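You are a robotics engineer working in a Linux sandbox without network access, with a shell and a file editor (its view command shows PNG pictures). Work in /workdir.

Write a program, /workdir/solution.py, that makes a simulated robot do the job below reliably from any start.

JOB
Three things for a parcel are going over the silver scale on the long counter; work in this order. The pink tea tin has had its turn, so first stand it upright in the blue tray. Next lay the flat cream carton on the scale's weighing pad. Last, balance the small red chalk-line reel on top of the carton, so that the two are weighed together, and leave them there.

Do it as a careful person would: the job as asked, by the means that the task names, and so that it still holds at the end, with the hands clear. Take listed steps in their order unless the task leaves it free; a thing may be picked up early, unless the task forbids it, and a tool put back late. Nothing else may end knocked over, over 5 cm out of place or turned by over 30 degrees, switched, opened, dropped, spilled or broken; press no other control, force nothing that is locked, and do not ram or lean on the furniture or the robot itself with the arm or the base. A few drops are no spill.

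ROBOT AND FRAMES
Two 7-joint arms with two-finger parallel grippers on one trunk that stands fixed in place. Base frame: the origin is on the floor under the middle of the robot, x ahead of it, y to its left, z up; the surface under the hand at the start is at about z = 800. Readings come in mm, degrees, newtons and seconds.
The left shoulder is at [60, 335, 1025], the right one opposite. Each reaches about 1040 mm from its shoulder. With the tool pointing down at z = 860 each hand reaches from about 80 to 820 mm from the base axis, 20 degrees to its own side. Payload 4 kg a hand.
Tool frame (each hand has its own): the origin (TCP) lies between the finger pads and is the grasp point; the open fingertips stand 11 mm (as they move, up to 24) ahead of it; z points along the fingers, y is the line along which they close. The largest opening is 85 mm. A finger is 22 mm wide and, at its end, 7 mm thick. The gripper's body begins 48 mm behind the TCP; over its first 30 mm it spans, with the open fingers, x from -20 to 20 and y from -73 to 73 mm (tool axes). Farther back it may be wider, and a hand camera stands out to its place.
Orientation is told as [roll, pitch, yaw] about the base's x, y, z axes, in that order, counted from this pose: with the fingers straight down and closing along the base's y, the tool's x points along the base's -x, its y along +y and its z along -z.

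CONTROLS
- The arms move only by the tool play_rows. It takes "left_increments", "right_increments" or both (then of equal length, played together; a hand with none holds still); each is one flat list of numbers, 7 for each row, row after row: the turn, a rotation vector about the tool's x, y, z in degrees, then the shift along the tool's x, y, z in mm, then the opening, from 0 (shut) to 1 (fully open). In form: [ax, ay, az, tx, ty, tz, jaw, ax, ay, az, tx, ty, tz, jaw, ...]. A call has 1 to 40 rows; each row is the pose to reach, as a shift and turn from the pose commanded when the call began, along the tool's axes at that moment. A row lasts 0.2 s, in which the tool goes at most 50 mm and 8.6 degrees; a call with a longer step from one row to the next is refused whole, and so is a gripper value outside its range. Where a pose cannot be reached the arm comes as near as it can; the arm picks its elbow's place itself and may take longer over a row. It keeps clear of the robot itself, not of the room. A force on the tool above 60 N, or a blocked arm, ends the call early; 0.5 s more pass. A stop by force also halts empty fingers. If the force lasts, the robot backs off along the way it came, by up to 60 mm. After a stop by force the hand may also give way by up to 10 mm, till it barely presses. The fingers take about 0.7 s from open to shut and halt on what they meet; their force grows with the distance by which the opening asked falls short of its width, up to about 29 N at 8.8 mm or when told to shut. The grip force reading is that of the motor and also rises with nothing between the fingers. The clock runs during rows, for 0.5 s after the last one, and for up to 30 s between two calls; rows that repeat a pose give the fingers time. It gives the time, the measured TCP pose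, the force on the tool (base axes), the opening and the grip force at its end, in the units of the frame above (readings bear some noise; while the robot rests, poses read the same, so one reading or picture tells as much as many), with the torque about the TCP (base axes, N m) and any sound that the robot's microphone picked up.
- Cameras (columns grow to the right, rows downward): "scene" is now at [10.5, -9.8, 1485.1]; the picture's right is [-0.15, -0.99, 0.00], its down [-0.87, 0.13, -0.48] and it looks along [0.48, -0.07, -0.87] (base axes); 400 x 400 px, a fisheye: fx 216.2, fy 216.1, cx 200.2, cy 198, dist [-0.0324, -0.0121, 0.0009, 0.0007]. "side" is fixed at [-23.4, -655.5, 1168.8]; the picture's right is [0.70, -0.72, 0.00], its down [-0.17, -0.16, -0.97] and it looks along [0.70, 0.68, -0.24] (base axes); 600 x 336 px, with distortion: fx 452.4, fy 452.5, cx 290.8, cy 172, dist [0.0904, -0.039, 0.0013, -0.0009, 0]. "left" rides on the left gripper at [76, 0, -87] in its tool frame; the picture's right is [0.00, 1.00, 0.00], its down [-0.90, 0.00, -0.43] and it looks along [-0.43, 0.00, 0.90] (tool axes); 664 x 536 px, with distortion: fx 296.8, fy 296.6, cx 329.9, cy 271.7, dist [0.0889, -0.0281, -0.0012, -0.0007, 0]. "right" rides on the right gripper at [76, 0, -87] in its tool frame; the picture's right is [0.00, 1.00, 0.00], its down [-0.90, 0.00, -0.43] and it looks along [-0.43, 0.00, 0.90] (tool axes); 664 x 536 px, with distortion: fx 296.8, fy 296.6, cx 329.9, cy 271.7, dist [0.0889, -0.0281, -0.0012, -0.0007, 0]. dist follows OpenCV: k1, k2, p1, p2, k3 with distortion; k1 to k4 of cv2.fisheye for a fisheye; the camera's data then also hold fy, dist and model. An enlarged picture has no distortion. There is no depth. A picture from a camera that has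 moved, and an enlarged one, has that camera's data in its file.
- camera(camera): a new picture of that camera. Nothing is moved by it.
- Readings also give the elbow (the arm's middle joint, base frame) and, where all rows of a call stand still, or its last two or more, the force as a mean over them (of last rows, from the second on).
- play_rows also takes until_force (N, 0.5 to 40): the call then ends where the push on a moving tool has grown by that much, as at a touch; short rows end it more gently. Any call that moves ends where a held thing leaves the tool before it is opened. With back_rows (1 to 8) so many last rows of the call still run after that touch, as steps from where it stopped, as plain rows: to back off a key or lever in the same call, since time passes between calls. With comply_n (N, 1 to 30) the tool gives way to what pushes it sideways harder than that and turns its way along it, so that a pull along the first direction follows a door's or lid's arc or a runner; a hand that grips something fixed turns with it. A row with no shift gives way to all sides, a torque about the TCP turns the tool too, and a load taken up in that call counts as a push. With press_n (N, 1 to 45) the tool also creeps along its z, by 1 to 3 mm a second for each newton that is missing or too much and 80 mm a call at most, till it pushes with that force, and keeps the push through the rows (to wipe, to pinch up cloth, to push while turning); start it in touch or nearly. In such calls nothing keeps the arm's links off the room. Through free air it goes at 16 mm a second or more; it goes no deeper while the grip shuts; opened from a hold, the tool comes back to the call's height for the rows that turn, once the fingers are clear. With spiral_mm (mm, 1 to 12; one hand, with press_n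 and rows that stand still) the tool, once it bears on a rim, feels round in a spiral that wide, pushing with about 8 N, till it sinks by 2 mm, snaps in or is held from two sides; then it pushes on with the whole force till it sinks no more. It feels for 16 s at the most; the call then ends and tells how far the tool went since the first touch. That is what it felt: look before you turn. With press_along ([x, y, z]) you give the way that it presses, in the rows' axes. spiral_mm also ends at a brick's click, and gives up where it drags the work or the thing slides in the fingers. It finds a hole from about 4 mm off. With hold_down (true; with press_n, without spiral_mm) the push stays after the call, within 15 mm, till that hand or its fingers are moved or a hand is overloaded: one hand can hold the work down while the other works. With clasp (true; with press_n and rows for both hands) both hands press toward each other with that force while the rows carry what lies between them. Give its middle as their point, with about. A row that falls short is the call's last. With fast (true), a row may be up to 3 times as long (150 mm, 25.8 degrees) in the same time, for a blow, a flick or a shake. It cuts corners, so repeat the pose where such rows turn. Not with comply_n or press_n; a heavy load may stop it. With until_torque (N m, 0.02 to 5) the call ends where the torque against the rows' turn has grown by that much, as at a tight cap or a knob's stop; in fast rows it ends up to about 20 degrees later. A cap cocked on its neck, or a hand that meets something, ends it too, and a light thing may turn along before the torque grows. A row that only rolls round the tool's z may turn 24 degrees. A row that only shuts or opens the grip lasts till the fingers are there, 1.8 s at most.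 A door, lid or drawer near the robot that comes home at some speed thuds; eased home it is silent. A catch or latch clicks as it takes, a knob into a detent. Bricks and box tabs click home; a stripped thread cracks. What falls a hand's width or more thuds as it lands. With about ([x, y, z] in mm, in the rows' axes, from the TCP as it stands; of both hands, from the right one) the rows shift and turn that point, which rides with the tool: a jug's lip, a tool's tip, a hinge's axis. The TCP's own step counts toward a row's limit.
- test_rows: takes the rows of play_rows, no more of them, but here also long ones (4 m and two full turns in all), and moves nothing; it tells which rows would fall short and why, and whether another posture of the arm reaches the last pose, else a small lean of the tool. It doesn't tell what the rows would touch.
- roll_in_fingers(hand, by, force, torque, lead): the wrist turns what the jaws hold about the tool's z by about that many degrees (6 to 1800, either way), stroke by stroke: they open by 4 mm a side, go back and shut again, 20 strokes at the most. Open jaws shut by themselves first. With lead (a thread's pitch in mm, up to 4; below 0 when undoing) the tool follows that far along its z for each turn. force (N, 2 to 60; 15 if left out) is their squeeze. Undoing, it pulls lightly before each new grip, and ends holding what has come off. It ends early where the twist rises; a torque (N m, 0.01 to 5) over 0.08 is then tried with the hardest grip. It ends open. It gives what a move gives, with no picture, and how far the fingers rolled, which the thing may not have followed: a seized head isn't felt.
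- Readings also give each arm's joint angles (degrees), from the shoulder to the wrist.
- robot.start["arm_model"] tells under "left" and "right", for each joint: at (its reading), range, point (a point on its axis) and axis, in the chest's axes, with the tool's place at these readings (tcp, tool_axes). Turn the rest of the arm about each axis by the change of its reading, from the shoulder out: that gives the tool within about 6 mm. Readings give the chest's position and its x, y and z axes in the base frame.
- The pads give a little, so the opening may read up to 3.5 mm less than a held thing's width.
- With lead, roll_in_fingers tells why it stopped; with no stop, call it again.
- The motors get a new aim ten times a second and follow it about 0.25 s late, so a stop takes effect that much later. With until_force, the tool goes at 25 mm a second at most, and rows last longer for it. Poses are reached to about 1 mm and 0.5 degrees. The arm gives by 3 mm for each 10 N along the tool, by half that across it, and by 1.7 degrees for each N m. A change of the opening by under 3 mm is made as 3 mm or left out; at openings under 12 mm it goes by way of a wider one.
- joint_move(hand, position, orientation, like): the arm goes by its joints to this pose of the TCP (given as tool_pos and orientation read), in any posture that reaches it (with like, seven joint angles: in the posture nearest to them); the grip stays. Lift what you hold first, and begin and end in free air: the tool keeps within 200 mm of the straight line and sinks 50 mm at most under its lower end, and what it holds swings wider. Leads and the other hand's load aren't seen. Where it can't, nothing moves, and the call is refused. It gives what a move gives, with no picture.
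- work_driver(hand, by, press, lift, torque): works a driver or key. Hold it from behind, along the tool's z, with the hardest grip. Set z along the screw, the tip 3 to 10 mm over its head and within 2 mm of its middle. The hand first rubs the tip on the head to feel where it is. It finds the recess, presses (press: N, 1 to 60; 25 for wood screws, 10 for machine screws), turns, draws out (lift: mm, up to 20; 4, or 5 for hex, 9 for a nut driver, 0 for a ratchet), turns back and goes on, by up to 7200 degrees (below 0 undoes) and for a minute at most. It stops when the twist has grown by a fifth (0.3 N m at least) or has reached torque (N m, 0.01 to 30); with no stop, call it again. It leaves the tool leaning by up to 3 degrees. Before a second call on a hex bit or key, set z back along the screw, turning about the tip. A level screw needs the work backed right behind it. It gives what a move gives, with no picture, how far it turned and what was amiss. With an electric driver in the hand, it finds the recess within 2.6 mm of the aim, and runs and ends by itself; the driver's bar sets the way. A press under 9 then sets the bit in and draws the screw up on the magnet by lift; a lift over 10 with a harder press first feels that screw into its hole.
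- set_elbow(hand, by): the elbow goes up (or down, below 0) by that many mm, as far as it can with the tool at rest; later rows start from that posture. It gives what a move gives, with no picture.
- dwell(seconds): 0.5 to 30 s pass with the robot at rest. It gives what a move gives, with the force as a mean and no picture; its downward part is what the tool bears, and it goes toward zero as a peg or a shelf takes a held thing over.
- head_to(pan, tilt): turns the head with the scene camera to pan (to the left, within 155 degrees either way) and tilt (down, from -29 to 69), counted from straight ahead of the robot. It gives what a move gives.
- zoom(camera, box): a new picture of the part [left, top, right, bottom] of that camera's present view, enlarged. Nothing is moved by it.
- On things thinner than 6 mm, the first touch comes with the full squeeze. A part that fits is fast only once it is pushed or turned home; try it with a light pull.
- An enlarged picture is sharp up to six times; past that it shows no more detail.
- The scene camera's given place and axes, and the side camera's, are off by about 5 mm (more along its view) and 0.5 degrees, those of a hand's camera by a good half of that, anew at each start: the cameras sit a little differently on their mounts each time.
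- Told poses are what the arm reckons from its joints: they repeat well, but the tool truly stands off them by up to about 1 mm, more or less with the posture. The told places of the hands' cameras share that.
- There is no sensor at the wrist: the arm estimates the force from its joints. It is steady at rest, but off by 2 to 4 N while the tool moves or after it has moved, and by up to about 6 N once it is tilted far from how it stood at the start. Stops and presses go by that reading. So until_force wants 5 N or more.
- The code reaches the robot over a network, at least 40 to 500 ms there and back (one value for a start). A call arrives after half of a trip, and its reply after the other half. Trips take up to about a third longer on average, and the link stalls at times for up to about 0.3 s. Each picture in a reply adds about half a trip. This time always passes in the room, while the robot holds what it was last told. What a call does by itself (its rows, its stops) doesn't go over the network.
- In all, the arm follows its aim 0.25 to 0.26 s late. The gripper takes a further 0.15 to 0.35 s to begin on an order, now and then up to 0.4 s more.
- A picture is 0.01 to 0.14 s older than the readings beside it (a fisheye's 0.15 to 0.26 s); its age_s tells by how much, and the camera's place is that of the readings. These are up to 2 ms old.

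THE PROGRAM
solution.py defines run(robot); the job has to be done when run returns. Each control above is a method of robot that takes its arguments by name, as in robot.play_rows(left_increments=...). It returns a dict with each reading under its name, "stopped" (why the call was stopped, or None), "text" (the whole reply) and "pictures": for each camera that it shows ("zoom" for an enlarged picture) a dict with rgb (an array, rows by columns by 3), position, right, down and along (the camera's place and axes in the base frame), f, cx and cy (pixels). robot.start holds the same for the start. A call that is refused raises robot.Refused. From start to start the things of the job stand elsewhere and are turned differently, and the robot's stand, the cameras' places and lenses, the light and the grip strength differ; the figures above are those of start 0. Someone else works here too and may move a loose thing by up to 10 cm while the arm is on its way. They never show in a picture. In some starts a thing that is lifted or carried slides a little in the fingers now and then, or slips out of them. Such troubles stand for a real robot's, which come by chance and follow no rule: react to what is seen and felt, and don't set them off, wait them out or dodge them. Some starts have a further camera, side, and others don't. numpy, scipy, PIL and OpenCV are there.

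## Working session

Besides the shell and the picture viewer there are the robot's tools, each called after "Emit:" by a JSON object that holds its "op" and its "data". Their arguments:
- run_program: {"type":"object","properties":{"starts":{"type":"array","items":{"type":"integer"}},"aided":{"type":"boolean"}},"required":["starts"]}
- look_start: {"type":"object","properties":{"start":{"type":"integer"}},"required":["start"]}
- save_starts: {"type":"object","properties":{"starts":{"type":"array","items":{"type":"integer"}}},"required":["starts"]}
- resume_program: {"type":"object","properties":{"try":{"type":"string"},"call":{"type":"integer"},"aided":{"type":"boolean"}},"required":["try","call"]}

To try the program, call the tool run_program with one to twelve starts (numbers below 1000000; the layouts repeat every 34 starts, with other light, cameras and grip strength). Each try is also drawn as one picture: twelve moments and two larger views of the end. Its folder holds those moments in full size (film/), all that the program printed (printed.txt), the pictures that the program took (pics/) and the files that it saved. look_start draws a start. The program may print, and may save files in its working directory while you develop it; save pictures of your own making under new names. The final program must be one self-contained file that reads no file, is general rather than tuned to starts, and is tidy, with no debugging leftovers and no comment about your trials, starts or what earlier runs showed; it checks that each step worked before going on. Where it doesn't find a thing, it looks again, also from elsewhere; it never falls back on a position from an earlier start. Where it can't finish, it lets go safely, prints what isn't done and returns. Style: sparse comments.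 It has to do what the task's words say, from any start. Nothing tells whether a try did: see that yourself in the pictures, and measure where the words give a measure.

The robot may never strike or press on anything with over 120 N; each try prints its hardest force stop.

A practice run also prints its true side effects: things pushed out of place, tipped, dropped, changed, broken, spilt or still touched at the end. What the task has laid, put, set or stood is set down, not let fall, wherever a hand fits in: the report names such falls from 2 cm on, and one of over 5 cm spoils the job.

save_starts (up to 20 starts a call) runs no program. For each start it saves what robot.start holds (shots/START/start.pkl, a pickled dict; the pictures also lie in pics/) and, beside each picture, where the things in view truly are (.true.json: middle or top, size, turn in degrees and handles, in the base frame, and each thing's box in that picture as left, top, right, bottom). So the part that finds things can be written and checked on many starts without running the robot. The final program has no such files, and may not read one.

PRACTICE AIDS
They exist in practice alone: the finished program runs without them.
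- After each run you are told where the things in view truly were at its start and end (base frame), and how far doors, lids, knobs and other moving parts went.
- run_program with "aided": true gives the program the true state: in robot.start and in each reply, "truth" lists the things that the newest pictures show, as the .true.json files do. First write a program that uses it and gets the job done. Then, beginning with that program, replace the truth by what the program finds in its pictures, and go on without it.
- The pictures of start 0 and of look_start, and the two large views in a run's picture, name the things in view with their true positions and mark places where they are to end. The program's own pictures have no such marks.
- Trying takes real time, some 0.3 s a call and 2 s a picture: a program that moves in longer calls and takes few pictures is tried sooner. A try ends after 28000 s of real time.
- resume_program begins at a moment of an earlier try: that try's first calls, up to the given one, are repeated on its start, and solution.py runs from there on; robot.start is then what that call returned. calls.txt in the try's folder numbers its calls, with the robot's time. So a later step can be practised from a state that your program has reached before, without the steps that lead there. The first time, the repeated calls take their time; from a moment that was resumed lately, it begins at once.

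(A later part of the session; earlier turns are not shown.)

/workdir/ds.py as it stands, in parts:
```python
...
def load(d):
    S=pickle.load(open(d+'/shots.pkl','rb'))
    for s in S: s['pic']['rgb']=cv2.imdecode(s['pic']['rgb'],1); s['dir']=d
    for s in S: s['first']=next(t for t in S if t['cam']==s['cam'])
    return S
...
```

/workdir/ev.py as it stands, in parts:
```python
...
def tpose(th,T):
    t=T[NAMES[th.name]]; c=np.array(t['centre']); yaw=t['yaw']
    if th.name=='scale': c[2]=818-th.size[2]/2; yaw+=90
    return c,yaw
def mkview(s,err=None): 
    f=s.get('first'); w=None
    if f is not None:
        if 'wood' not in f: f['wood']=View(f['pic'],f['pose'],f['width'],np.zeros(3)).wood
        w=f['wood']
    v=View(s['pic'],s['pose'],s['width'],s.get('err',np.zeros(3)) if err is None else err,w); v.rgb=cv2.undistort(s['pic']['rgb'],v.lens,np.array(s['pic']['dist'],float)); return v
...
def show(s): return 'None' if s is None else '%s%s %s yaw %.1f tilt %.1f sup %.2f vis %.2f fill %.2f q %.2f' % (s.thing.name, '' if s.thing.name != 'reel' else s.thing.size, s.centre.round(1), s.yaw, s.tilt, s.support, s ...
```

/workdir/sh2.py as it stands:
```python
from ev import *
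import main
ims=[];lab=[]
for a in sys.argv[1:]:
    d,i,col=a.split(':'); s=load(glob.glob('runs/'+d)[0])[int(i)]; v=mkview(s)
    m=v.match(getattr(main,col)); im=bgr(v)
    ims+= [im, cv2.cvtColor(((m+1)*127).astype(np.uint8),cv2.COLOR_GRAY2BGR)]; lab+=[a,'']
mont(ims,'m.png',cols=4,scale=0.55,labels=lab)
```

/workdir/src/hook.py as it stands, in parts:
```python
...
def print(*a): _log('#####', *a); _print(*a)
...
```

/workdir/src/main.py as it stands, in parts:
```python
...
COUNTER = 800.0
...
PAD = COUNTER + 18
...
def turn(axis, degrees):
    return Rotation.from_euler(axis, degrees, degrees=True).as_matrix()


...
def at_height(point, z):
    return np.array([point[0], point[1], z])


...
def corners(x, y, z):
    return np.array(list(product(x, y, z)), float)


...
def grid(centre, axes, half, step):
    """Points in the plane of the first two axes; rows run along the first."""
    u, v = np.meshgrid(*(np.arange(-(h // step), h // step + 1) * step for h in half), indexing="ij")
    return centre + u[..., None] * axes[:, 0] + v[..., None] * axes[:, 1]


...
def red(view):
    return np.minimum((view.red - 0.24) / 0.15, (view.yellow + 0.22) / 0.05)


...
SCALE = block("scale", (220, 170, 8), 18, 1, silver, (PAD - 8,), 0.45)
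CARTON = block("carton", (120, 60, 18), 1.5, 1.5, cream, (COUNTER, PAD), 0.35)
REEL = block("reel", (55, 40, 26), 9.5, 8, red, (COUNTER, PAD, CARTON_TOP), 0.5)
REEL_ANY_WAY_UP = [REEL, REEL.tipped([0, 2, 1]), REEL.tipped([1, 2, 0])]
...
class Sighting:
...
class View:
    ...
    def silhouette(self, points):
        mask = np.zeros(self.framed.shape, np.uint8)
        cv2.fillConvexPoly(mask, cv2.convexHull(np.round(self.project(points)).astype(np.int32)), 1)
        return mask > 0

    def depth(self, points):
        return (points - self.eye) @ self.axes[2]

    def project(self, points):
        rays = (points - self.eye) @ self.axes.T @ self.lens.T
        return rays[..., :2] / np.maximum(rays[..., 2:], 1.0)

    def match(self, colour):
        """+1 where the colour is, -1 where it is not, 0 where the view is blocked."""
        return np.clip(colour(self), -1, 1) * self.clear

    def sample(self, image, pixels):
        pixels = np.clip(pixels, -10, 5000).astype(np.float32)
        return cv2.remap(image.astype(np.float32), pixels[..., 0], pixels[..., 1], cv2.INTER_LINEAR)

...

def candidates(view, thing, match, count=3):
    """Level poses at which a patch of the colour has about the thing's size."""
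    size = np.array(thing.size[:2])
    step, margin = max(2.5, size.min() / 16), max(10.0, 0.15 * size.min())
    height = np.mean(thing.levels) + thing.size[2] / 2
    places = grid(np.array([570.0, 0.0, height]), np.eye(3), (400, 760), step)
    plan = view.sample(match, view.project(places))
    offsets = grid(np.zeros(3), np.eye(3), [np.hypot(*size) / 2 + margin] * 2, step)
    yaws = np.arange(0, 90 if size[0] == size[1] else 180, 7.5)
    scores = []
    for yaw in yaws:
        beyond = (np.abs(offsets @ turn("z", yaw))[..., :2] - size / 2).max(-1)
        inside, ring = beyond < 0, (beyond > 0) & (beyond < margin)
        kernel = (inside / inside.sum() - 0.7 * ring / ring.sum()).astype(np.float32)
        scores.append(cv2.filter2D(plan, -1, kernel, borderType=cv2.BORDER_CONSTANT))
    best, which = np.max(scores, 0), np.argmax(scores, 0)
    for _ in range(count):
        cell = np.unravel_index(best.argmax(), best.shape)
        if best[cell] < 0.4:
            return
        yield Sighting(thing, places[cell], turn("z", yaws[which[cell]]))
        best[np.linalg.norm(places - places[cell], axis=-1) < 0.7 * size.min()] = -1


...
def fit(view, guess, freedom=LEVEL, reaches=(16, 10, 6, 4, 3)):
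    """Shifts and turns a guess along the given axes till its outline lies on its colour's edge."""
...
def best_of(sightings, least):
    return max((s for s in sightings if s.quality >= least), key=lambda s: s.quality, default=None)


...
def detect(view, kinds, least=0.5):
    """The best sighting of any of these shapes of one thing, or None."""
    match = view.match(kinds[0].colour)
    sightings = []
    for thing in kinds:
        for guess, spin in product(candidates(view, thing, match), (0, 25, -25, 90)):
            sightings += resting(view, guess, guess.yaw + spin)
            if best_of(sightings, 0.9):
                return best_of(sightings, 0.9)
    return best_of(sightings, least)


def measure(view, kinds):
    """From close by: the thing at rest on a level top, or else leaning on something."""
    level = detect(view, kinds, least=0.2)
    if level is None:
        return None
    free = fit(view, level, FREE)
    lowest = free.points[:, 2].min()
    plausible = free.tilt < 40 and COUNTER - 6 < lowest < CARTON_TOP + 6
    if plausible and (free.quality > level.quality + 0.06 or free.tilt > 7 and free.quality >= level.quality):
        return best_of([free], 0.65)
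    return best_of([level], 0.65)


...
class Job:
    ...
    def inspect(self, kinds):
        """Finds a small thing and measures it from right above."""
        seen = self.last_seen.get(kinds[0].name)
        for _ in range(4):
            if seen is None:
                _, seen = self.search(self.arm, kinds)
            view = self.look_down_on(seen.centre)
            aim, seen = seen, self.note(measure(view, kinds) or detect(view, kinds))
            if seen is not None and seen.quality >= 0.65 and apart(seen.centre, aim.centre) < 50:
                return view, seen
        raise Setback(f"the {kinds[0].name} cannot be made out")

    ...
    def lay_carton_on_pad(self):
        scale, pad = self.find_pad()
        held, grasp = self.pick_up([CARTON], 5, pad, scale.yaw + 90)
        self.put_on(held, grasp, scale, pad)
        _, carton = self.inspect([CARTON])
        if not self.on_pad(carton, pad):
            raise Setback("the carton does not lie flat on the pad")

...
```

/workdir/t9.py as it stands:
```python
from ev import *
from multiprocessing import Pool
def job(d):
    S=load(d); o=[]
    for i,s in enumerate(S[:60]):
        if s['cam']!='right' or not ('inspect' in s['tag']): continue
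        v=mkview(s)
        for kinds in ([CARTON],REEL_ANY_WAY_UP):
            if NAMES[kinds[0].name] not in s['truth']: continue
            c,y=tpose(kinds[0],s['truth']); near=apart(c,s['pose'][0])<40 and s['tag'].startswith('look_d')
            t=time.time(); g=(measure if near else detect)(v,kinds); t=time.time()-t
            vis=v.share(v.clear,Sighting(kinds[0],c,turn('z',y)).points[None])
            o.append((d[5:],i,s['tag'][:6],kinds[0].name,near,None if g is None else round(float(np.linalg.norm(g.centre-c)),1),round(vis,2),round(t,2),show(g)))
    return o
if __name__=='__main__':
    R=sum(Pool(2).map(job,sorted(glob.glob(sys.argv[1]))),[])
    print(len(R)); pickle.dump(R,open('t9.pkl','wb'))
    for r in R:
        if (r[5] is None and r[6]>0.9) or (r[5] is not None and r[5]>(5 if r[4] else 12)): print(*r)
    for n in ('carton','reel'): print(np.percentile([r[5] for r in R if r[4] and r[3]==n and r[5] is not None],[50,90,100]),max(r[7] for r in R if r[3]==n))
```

```bash
cd /workdir && python sh2.py 008_start32:56:red 007_start13:22:red 008_start32:47:cream 007_start12:38:cream && cat > t10.py <<'EOF'
from ev import *
def pc(a): return ' '.join('%5.2f'%x for x in np.percentile(a,[5,25,50,75,95])) if len(a)>20 else '-'
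for d in sorted(glob.glob('runs/00[678]_*'),key=lambda d:int(d.split('start')[1]))[::3]:
    S=load(d); A=[];B=[]
    for s in S[:48:2]:
        if s['cam']!='right' or 'disc sander' not in s['truth']: continue
        v=mkview(s); c,y=tpose(REEL,s['truth']); m=(red(v)>0)&v.clear
        if v.depth(c)>60: i=m&v.silhouette(Sighting(REEL,c,turn('z',y)).points); A.append(np.c_[v.red[i],v.yellow[i]])
        c=np.array(s['truth']['disc sander switch']['centre'])
        if v.depth(c)>120: i=m&v.silhouette(c+corners((-45,45),(-45,45),(-45,0))); B.append(np.c_[v.red[i],v.yellow[i]])
    if A and B:
        A,B=np.vstack(A),np.vstack(B); print(d[-7:],'reel r',pc(A[:,0]),'y',pc(A[:,1]),'| sander r',pc(B[:,0]),'y',pc(B[:,1]))
EOF
python t10.py
```

```text
_start1 reel r  0.30  0.44  0.55  0.65  0.79 y -0.18 -0.15 -0.12 -0.09 -0.05 | sander r  0.26  0.31  0.37  0.43  0.53 y -0.07 -0.02 -0.00  0.02  0.05
_start4 reel r  0.28  0.40  0.54  0.64  0.77 y -0.19 -0.16 -0.13 -0.10 -0.06 | sander r  0.30  0.44  0.56  0.60  0.64 y -0.06  0.05  0.07  0.13  0.18
_start6 reel r  0.30  0.47  0.58  0.67  0.81 y -0.17 -0.14 -0.11 -0.09 -0.04 | sander r  0.26  0.31  0.38  0.45  0.51 y -0.06 -0.01  0.00  0.03  0.11
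_start9 reel r  0.32  0.48  0.58  0.68  0.82 y -0.18 -0.15 -0.13 -0.11 -0.07 | sander r  0.26  0.31  0.38  0.45  0.54 y -0.07 -0.02  0.00  0.02  0.07
start14 reel r  0.31  0.46  0.55  0.64  0.76 y -0.18 -0.14 -0.12 -0.10 -0.08 | sander r  0.27  0.33  0.41  0.48  0.57 y -0.05  0.00  0.01  0.05  0.11
start17 reel r  0.31  0.47  0.58  0.69  0.85 y -0.18 -0.15 -0.13 -0.11 -0.06 | sander r  0.27  0.33  0.41  0.48  0.56 y -0.06 -0.00  0.03  0.05  0.09
start20 reel r  0.29  0.40  0.55  0.65  0.79 y -0.19 -0.16 -0.13 -0.10 -0.06 | sander r  0.28  0.38  0.43  0.47  0.54 y -0.02  0.05  0.09  0.13  0.15
start23 reel r  0.31  0.46  0.56  0.66  0.79 y -0.17 -0.14 -0.12 -0.09 -0.06 | sander r - y -
start26 reel r  0.30  0.46  0.56  0.64  0.77 y -0.17 -0.14 -0.12 -0.09 -0.05 | sander r  0.26  0.31  0.37  0.43  0.52 y -0.08 -0.02 -0.00  0.02  0.05Traceback (most recent call last):
  File "/workdir/t10.py", line 9, in <module>
    c=np.array(s['truth']['disc sander switch']['centre'])
               ~~~~~~~~~~^^^^^^^^^^^^^^^^^^^^^^
KeyError: 'disc sander switch'
```

View /workdir/m.png

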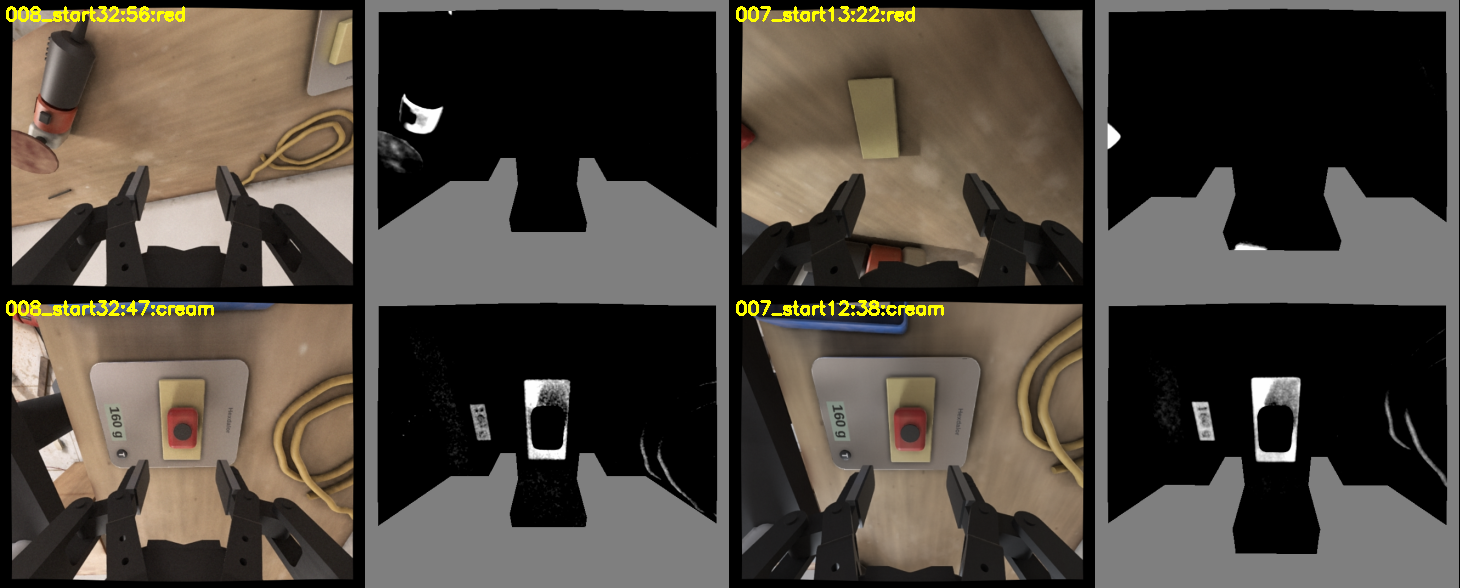

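```bash
cd /workdir && python - <<'EOF'
from ev import *
import main
s=load('runs/007_start12')[38]; v=mkview(s); m=v.match(cream)
c,y=tpose(CARTON,s['truth'])
print([show(g) for g in candidates(v,CARTON,m)], c,y)
print(show(fit(v,Sighting(CARTON,c,turn('z',y)))))
print(show(detect(v,[CARTON],0.2)))
G=grid(at_height(c,818),turn('z',y),(60,30),3); print(v.sample(m,v.project(G)).mean())
EOF
```

```text
[] [450.  32. 827.] -90.0
carton [449.8  29.3 827. ] yaw -90.2 tilt 0.0 sup 1.00 vis 1.00 fill 0.48 q 1.00
None
-0.27462333
```

```bash
cd /workdir && python - <<'EOF'
s=open('src/main.py').read()
def rep(a,b):
    global s
    assert s.count(a)==1,(a,s.count(a)); s=s.replace(a,b)
rep('''(COUNTER, PAD), 0.35)
''','''(COUNTER, PAD), 0.55)
CARTON_BARE_OR_LOADED = [CARTON, replace(CARTON, colour=cream_or_red)]
''')
s=s.replace("[CARTON], 5","CARTON_BARE_OR_LOADED, 5").replace("inspect([CARTON])","inspect(CARTON_BARE_OR_LOADED)")
rep("    return np.minimum((view.red - 0.24) / 0.15, (view.yellow + 0.22) / 0.05)","    return np.minimum((view.red - 0.24) / 0.15, (0.1 - np.abs(view.yellow + 0.125)) / 0.04)")
rep('''def candidates(view, thing, match, count=3):''','''def candidates(view, thing, count=3):''')
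rep("    plan = view.sample(match, view.project(places))","    plan = view.sample(view.match(thing.colour), view.project(places))")
rep('''    match = view.match(kinds[0].colour)
    sightings = []''','''    sightings = []''')
rep("candidates(view, thing, match), (0","candidates(view, thing), (0")
rep("The best sighting of any of these shapes of one thing, or None.","The best sighting of one thing in any of these guises, or None.")
rep('''    if plausible and (free.quality > level.quality + 0.06 or free.tilt > 7 and free.quality >= level.quality):
        return best_of([free], 0.65)
    return best_of([level], 0.65)
''','''    propped = max(free.thing.size) * np.sin(np.radians(free.tilt)) > 15
    if plausible and free.quality >= level.quality + (0 if propped else 0.06):
        return best_of([free], 0.7)
    return best_of([level], 0.7)
''')
rep("seen.quality >= 0.65 and","seen.quality >= 0.7 and")
open('src/main.py','w').write(s)
EOF
sed -i 's/for kinds in (\[CARTON\],/for kinds in (CARTON_BARE_OR_LOADED,/' t9.py; time OMP_NUM_THREADS=1 python t9.py 'runs/00[5678]_*' | cut -c1-170 | tail -40
```

```text
826
006_start11 18 search carton False 21.5 0.75 0.66 carton [ 564.2 -119.3  827. ] yaw 108.4 tilt 0.0 sup 0.90 vis 0.49 fill 0.88 q 0.74
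006_start2 21 look_d reel False 20.9 0.41 1.43 reel(40, 26, 55) [ 390.7 -256.6  827.5] yaw 45.4 tilt 0.0 sup 0.89 vis 0.38 fill 0.91 q 0.57
006_start2 27 look_d reel False None 0.99 2.22 None
006_start2 30 look_d reel False None 0.99 2.38 None
006_start2 31 search reel False None 0.96 2.18 None
006_start2 36 look_d carton False 18.5 0.5 0.63 carton [461.4 -52.6 809. ] yaw 89.3 tilt 0.0 sup 0.84 vis 0.46 fill 0.97 q 0.64
006_start5 22 look_d reel False 20.9 0.5 1.52 reel(40, 26, 55) [434.9  -5.1 827.5] yaw 58.6 tilt 0.0 sup 0.91 vis 0.62 fill 0.79 q 0.91
006_start6 35 look_d carton False 15.5 0.5 0.85 carton [549.9  48.5 827. ] yaw 88.9 tilt 0.0 sup 0.68 vis 0.54 fill 0.98 q 0.61
007_start22 18 search reel False 25.3 0.86 0.28 reel(55, 40, 26) [ 395.8 -213.5  831. ] yaw 3.4 tilt 0.0 sup 0.96 vis 0.69 fill 0.77 q 0.96
008_start25 30 search reel False 21.7 0.72 0.28 reel(55, 40, 26) [ 430.8 -159.3  831. ] yaw 152.7 tilt 0.0 sup 0.95 vis 0.62 fill 0.76 q 0.95
008_start27 28 look_d reel False 16.1 0.48 1.91 reel(55, 40, 26) [ 382.4 -212.7  813. ] yaw 70.6 tilt 0.0 sup 1.00 vis 0.38 fill 0.74 q 0.64
008_start27 31 look_d reel False 15.8 0.42 1.58 reel(55, 40, 26) [ 383.  -212.2  813. ] yaw 71.9 tilt 0.0 sup 1.00 vis 0.38 fill 0.75 q 0.64
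008_start32 18 search reel False 25.9 0.9 0.36 reel(55, 40, 26) [611.4 -71.2 831. ] yaw 105.1 tilt 0.0 sup 0.97 vis 0.80 fill 0.78 q 0.97
008_start32 57 search reel False 19.2 1.0 0.26 reel(55, 40, 26) [554.7 108.1 831. ] yaw 88.8 tilt 0.0 sup 1.00 vis 1.00 fill 0.80 q 1.00
[1.5 2.5 4.6] 1.08
[1.3 2.2 3.9] 2.96
real	3m44.185s
user	6m50.952s
sys	0m7.496s
```

```bash
cd /workdir && python sh2.py 006_start2:27:red 006_start2:31:red; cat src/main.py src/hook.py > solution.py
```

```text
(no output)
```

View /workdir/m.png

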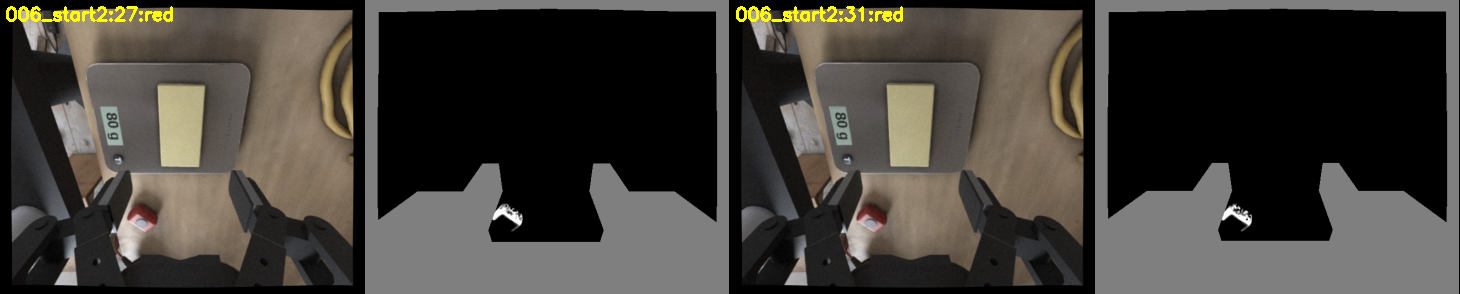

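```bash
cd /workdir && ls && wc -l src/main.py src/hook.py && sed -n 1,400p src/main.py
```

```text
cal.pkl
cal.py
cal2.pkl
cal2.py
cstat.py
ds.py
ev.py
lg.sh
m.png
mont.py
pics
runs
sh.py
sh2.py
shots
solution.py
src
st.py
start0
t1.py
t10.py
t2.py
t3.py
t4.py
t5.py
t6.py
t7.py
t8.py
t9.pkl
t9.py
tab.py
vision.py
  985 src/main.py
   45 src/hook.py
 1030 total
"""Tea tin into the tray, carton onto the scale's pad, chalk-line reel onto the carton.

The right arm does the work. The left one only lends its camera. Things are found
by their colour and measured by fitting their known shape to their outline.
Lengths are in mm, angles in degrees.
"""
from dataclasses import dataclass, replace
from itertools import product

import cv2
import numpy as np
from scipy.optimize import least_squares
from scipy.spatial.transform import Rotation

COUNTER = 800.0
TRAY_FLOOR = COUNTER + 4
TRAY_RIM = COUNTER + 40
PAD = COUNTER + 18
CARTON_TOP = PAD + 18
TRAVEL = COUNTER + 165      # a hand pointing down clears everything from here up

PAD_FROM_MIDDLE = 18.0      # the pad's middle lies this far from the scale's, away from the display
DISPLAY_FROM_MIDDLE = 86.0
TIN_WIDTH = 74.0
LID_ABOVE_FOOT = 107.0
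TIN_GRIP_HEIGHT = 72.0      # the tin is taken from the side by its body, not by its lid
TIN_GRIP_SHORT = 12.0       # short of the tin's axis, to keep the knuckles off it
TIN_LEAN = 72.0
TIN_STANDOFF = 70.0

FULL_OPENING = 85.0
UP = np.array([0.0, 0.0, 1.0])
TOOL_DOWN = np.diag([-1.0, 1.0, -1.0])
ELBOW_UP = [10, 12, -18, 78, 4, 92, 120]

# Hand poses (x, y, z, yaw, lean) to search from, low or near enough to stay clear of wall shelves.
VIEWPOINTS = {
    "right": [(410, -130, 1140, -20, 0), (500, -200, 1070, -20, -18), (430, 40, 1070, -90, 15),
              (420, -300, 1070, -110, 20), (580, -120, 1020, -170, 15), (450, 100, 1040, -90, -5)],
    "left": [(410, 320, 1140, 10, 0), (430, 440, 1100, 25, -10), (400, 220, 1140, 10, 10)],
}
PARKED = (380, 500, 1130, 25, 0)


class Setback(Exception):
    """A try at a step went wrong; the step may be begun again."""


class Unfinished(Exception):
    """The job cannot go on."""


# ---------------------------------------------------------------- geometry

def turn(axis, degrees):
    return Rotation.from_euler(axis, degrees, degrees=True).as_matrix()


def wrap(degrees, period=360.0):
    return (degrees + period / 2) % period - period / 2


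def attitude(yaw, lean):
    """Tool axes, turned by yaw, with the fingers raised by lean toward the camera's side."""
    return turn("z", yaw) @ turn("y", lean) @ TOOL_DOWN


def ahead(yaw):
    """The level direction in which leaning fingers point."""
    return -turn("z", yaw)[:, 0]


def at_height(point, z):
    return np.array([point[0], point[1], z])


def apart(a, b):
    return np.linalg.norm((a - b)[:2])


def fingertip(opening):
    """How far the fingertips stand ahead of the TCP; they swing on 57 mm links."""
    return np.sqrt(57.0 ** 2 - (opening / 2 - 5) ** 2) - 32


def corners(x, y, z):
    return np.array(list(product(x, y, z)), float)


def rounded_box(size, corner, bevel):
    half = np.array(size) / 2
    points = []
    for rise, around in product(np.radians([0, 30, 60, 90]), np.radians([0, 22.5, 45, 67.5, 90])):
        radius = corner - bevel * (1 - np.cos(rise))
        points.append([half[0] - corner + radius * np.cos(around),
                       half[1] - corner + radius * np.sin(around),
                       half[2] - bevel * (1 - np.sin(rise))])
    return (corners((-1, 1), (-1, 1), (-1, 1))[:, None] * np.array(points)).reshape(-1, 3)


def grid(centre, axes, half, step):
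    """Points in the plane of the first two axes; rows run along the first."""
    u, v = np.meshgrid(*(np.arange(-(h // step), h // step + 1) * step for h in half), indexing="ij")
    return centre + u[..., None] * axes[:, 0] + v[..., None] * axes[:, 1]


# ---------------------------------------------------------------- things

def pink(view):
    return np.minimum(view.red - 0.07, -0.13 - view.yellow) / 0.06


def red(view):
    return np.minimum((view.red - 0.24) / 0.15, (0.1 - np.abs(view.yellow + 0.125)) / 0.04)


def blue(view):
    return np.minimum((-0.27 - view.yellow) / 0.1, (-0.04 - view.red) / 0.06)


def cream(view):
    return np.minimum((view.yellow - view.red - 0.075) / 0.06, (0.1 * view.yellow - 0.035 - view.red) / 0.025)


def cream_or_red(view):
    return np.maximum(cream(view), red(view))


def silver(view):
    return np.minimum((-0.18 - view.yellow - 1.5 * view.red) / 0.08, -blue(view))


def display_green(view):
    return np.minimum(-0.15 - view.red, view.yellow + 0.22) / 0.03


def not_wood(view):
    return np.maximum(np.abs(view.yellow - 0.02) - 0.11, np.abs(view.red - 0.03) - 0.085) / 0.03


def charcoal(view):
    grey = np.minimum((-0.09 - view.yellow) / 0.07, (0.1 - view.light) / 0.3)
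    return np.maximum(grey, (-0.75 - view.light) / 0.3)


@dataclass
class Thing:
    """Convex parts about the thing's middle, and a colour that is positive on it."""
    name: str
    size: tuple
    parts: list
    colour: object
    levels: tuple = (COUNTER,)      # heights that its underside may rest at
    fill: float = 0.5               # least share of its silhouette that shows the colour

    def tipped(self, order):
        return replace(self, size=tuple(self.size[i] for i in order), parts=[p[:, order] for p in self.parts])


def block(name, size, corner, bevel, colour, levels, fill):
    return Thing(name, size, [rounded_box(size, corner, bevel)], colour, levels, fill)


def finger_pads(opening):
    pad = rounded_box((22.8, 36.6, 7), 6, 0.3)[:, [0, 2, 1]] + (0, opening / 2 + 3.5, -8.4)
    pad[pad[:, 2] < -8.4, 2] = -26.7
    return Thing("fingers", (23, opening + 14, 37), [pad, pad * (1, -1, 1)], charcoal)


LID = block("tea tin", (76.4, 76.4, 20), 14, 2, pink,
            tuple(z + LID_ABOVE_FOOT - 10 for z in (PAD, COUNTER)), 0.7)
TRAY = block("tray", (260, 160, 40), 5, 1, blue, (COUNTER,), 0.4)
SCALE = block("scale", (220, 170, 8), 18, 1, silver, (PAD - 8,), 0.45)
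CARTON = block("carton", (120, 60, 18), 1.5, 1.5, cream, (COUNTER, PAD), 0.55)
CARTON_BARE_OR_LOADED = [CARTON, replace(CARTON, colour=cream_or_red)]
REEL = block("reel", (55, 40, 26), 9.5, 8, red, (COUNTER, PAD, CARTON_TOP), 0.5)
REEL_ANY_WAY_UP = [REEL, REEL.tipped([0, 2, 1]), REEL.tipped([1, 2, 0])]


@dataclass
class Sighting:
    thing: Thing
    centre: np.ndarray
    axes: np.ndarray
    support: float = 0.0    # share of the visible outline that lies on the colour's edge
    visible: float = 0.0
    fill: float = 0.0

    @property
    def yaw(self):
        return np.degrees(np.arctan2(self.axes[1, 0], self.axes[0, 0]))

    @property
    def tilt(self):
        return np.degrees(np.arccos(np.clip(self.axes[2, 2], -1, 1)))

    @property
    def points(self):
        return np.vstack(self.thing.parts) @ self.axes.T + self.centre

    @property
    def underside(self):
        return self.centre[2] - self.thing.size[2] / 2

    @property
    def quality(self):
        return self.support * min(1.0, self.visible / 0.6) * min(1.0, self.fill / self.thing.fill) ** 3

    def local(self, point):
        return (point - self.centre) @ self.axes

    def moved_from(self, other):
        return apart(self.centre, other.centre) > 5 or abs(wrap(self.yaw - other.yaw, 90)) > 6

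    def carried(self, before, after):
        """Where it is once the tool that holds it has gone from one pose to the other."""
        spin = after[1] @ before[1].T
        return replace(self, centre=after[0] + spin @ (self.centre - before[0]), axes=spin @ self.axes)


# ---------------------------------------------------------------- vision

LEVEL = (np.eye(3)[:2], [UP])
UPRIGHT = (np.eye(3), [UP])
FREE = (np.eye(3), np.eye(3))


class View:
    """An undistorted hand-camera picture, its colours counted from the counter's."""

    def __init__(self, picture, tool, opening, camera_error, wood=None):
        self.tool = tool
        self.eye = np.array(picture["position"], float) + tool[1] @ camera_error
        self.axes = np.array([picture["right"], picture["down"], picture["along"]], float)
        self.lens = np.array([[picture["f"], 0, picture["cx"]], [0, picture["fy"], picture["cy"]], [0, 0, 1]])
        dist = np.array(picture["dist"], float)
        rgb = cv2.GaussianBlur(cv2.undistort(picture["rgb"].astype(np.float32), self.lens, dist), (0, 0), 1.0)
        framed = cv2.undistort(np.ones(rgb.shape[:2], np.float32), self.lens, dist) > 0.99
        self.framed = cv2.erode(framed.astype(np.uint8), np.ones((5, 5), np.uint8), borderValue=0) > 0
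        self.clear = self.framed & ~self.covered_by_gripper(opening)

        r, g, b = np.log(rgb + 8).transpose(2, 0, 1)
        tones = np.array([r - g, g - b, g])
        self.wood = self.counter_tones(tones) if wood is None else wood
        self.red, self.yellow, self.light = tones - self.wood[:, None, None]

    def counter_tones(self, tones):
        pixels = self.project(grid(np.array([570.0, self.eye[1], COUNTER]), np.eye(3), (200, 330), 5))
        seen = self.sample(self.clear, pixels) > 0.99
        return np.array([np.median(self.sample(tone, pixels)[seen]) for tone in tones])

    def covered_by_gripper(self, opening):
        gap, tip = opening / 2, fingertip(opening)
        pad = corners((-13, 13), (gap - 2, gap + 10), (tip - 42, tip + 2))
        links = np.vstack([corners((-20, 20), (gap - 2, gap + 28), (tip - 58, tip - 38)),
                           corners((-20, 20), (8, 75), (-75, -70))])
        palm = corners((-22, 22), (-45, 45), (-75, -52))
        position, axes = self.tool
        parts = [palm, pad, links, pad * (1, -1, 1), links * (1, -1, 1)]
        return np.any([self.silhouette(part @ axes.T + position) for part in parts], axis=0)

    def silhouette(self, points):
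        mask = np.zeros(self.framed.shape, np.uint8)
        cv2.fillConvexPoly(mask, cv2.convexHull(np.round(self.project(points)).astype(np.int32)), 1)
        return mask > 0

    def depth(self, points):
        return (points - self.eye) @ self.axes[2]

    def project(self, points):
        rays = (points - self.eye) @ self.axes.T @ self.lens.T
        return rays[..., :2] / np.maximum(rays[..., 2:], 1.0)

    def match(self, colour):
        """+1 where the colour is, -1 where it is not, 0 where the view is blocked."""
        return np.clip(colour(self), -1, 1) * self.clear

    def sample(self, image, pixels):
        pixels = np.clip(pixels, -10, 5000).astype(np.float32)
        return cv2.remap(image.astype(np.float32), pixels[..., 0], pixels[..., 1], cv2.INTER_LINEAR)

    def share(self, image, points):
        """The share of these points at which the image is positive."""
        return (self.sample(image, self.project(points)) > 0).mean()


def candidates(view, thing, count=3):
    """Level poses at which a patch of the colour has about the thing's size."""
    size = np.array(thing.size[:2])
    step, margin = max(2.5, size.min() / 16), max(10.0, 0.15 * size.min())
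    height = np.mean(thing.levels) + thing.size[2] / 2
    places = grid(np.array([570.0, 0.0, height]), np.eye(3), (400, 760), step)
    plan = view.sample(view.match(thing.colour), view.project(places))
    offsets = grid(np.zeros(3), np.eye(3), [np.hypot(*size) / 2 + margin] * 2, step)
    yaws = np.arange(0, 90 if size[0] == size[1] else 180, 7.5)
    scores = []
    for yaw in yaws:
        beyond = (np.abs(offsets @ turn("z", yaw))[..., :2] - size / 2).max(-1)
        inside, ring = beyond < 0, (beyond > 0) & (beyond < margin)
        kernel = (inside / inside.sum() - 0.7 * ring / ring.sum()).astype(np.float32)
        scores.append(cv2.filter2D(plan, -1, kernel, borderType=cv2.BORDER_CONSTANT))
    best, which = np.max(scores, 0), np.argmax(scores, 0)
    for _ in range(count):
        cell = np.unravel_index(best.argmax(), best.shape)
        if best[cell] < 0.4:
            return
        yield Sighting(thing, places[cell], turn("z", yaws[which[cell]]))
        best[np.linalg.norm(places - places[cell], axis=-1) < 0.7 * size.min()] = -1


def outline(view, part, centre, axes, count=120):
    """Points along a part's silhouette, in its own frame, with their pixels and outward normals."""
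    pixels = view.project(part @ axes.T + centre)
    start = cv2.convexHull(pixels.astype(np.float32), returnPoints=False).ravel()
    end = np.roll(start, -1)
    edges = pixels[end] - pixels[start]
    lengths = np.linalg.norm(edges, axis=1) + 1e-9
    ends = np.cumsum(lengths)
    marks = (np.arange(count) + 0.5) / count * ends[-1]
    edge = np.searchsorted(ends, marks)
    back = ((ends[edge] - marks) / lengths[edge])[:, None]
    points = part[start[edge]] * back + part[end[edge]] * (1 - back)
    at = view.project(points @ axes.T + centre)
    normals = edges[edge][:, ::-1] * (1, -1) / lengths[edge, None]
    normals *= np.sign(((at - at.mean(0)) * normals).sum(1))[:, None]
    return points, at, normals


def edges_near(view, match, pose, reach):
    """The outline's points and normals, the pixels where the colour ends nearby, and which of those count."""
    lines = [outline(view, part, pose.centre, pose.axes) for part in pose.thing.parts]
    points, pixels, normals = (np.vstack(column) for column in zip(*lines))
    steps = np.arange(-int(reach) - 4, int(reach) + 4.5, 0.5)
    across = pixels[:, None] + steps[:, None] * normals[:, None]
    kernel = np.array([[1, 2, 3, 4, 5, 6, 6, 0, -6, -6, -5, -4, -3, -2, -1]], np.float32) / 54
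    drop = cv2.filter2D(view.sample(match, across), -1, kernel, borderType=cv2.BORDER_REPLICATE)
    clear = cv2.erode(view.sample(view.clear, across), np.ones((1, 13), np.uint8)) > 0.99
    drop *= clear & (np.abs(steps) <= reach)
    best = (drop * (1 - 0.4 * (steps / reach) ** 2)).argmax(1)
    found = drop[np.arange(len(best)), best] > 0.35
    return points, normals, pixels + steps[best, None] * normals, found, clear[:, len(steps) // 2]


def fit(view, guess, freedom=LEVEL, reaches=(16, 10, 6, 4, 3)):
    """Shifts and turns a guess along the given axes till its outline lies on its colour's edge."""
    match = view.match(guess.thing.colour)
    shifts, turns = (np.array(axes, float).reshape(-1, 3) for axes in freedom)
    pose = Sighting(guess.thing, guess.centre, guess.axes)
    zoom = view.lens[0, 0] / max(view.depth(pose.centre), 40.0)

    def changed(p):
        spin = Rotation.from_rotvec(p[len(shifts):] @ turns, degrees=True).as_matrix()
        return Sighting(pose.thing, pose.centre + p[:len(shifts)] @ shifts, spin @ pose.axes)

    def misses(trial, points, normals, pixels):
        return ((view.project(points @ trial.axes.T + trial.centre) - pixels) * normals).sum(1)

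    for reach in reaches:
        if view.depth(pose.points).min() < 15:
            return pose
        *edges, found, _ = edges_near(view, match, pose, max(3.0, reach * zoom))
        if found.sum() < 20:
            return pose
        solved = least_squares(lambda p: np.concatenate([misses(changed(p), *edges)[found], 0.05 * p]),
                               np.zeros(len(shifts) + len(turns)), loss="cauchy",
                               f_scale=max(0.7, reach * zoom / 4), max_nfev=15)
        pose = changed(solved.x)
    *edges, found, visible = edges_near(view, match, pose, 3 + 3 * zoom)
    agreed = found & visible & (np.abs(misses(pose, *edges)) <= 1.2 + 1.2 * zoom)
    inside = match[view.silhouette(pose.points) & view.clear]
    return replace(pose, support=agreed.sum() / max(visible.sum(), 1), visible=visible.mean(),
                   fill=(inside > 0).sum() / max(inside.size, 1))


def best_of(sightings, least):
    return max((s for s in sightings if s.quality >= least), key=lambda s: s.quality, default=None)


def resting(view, guess, yaw):
    """Fits of the guess at each height that the thing may rest at, along the same line of sight."""
    for level in guess.thing.levels:
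        share = (level + guess.thing.size[2] / 2 - view.eye[2]) / (guess.centre[2] - view.eye[2])
        centre = view.eye + share * (guess.centre - view.eye)
        yield fit(view, Sighting(guess.thing, centre, turn("z", yaw)))


def detect(view, kinds, least=0.5):
    """The best sighting of one thing in any of these guises, or None."""
    sightings = []
    for thing in kinds:
        for guess, spin in product(candidates(view, thing), (0, 25, -25, 90)):
            sightings += resting(view, guess, guess.yaw + spin)
            if best_of(sightings, 0.9):
                return best_of(sightings, 0.9)
    return best_of(sightings, least)


def measure(view, kinds):
    """From close by: the thing at rest on a level top, or else leaning on something."""
    level = detect(view, kinds, least=0.2)
```

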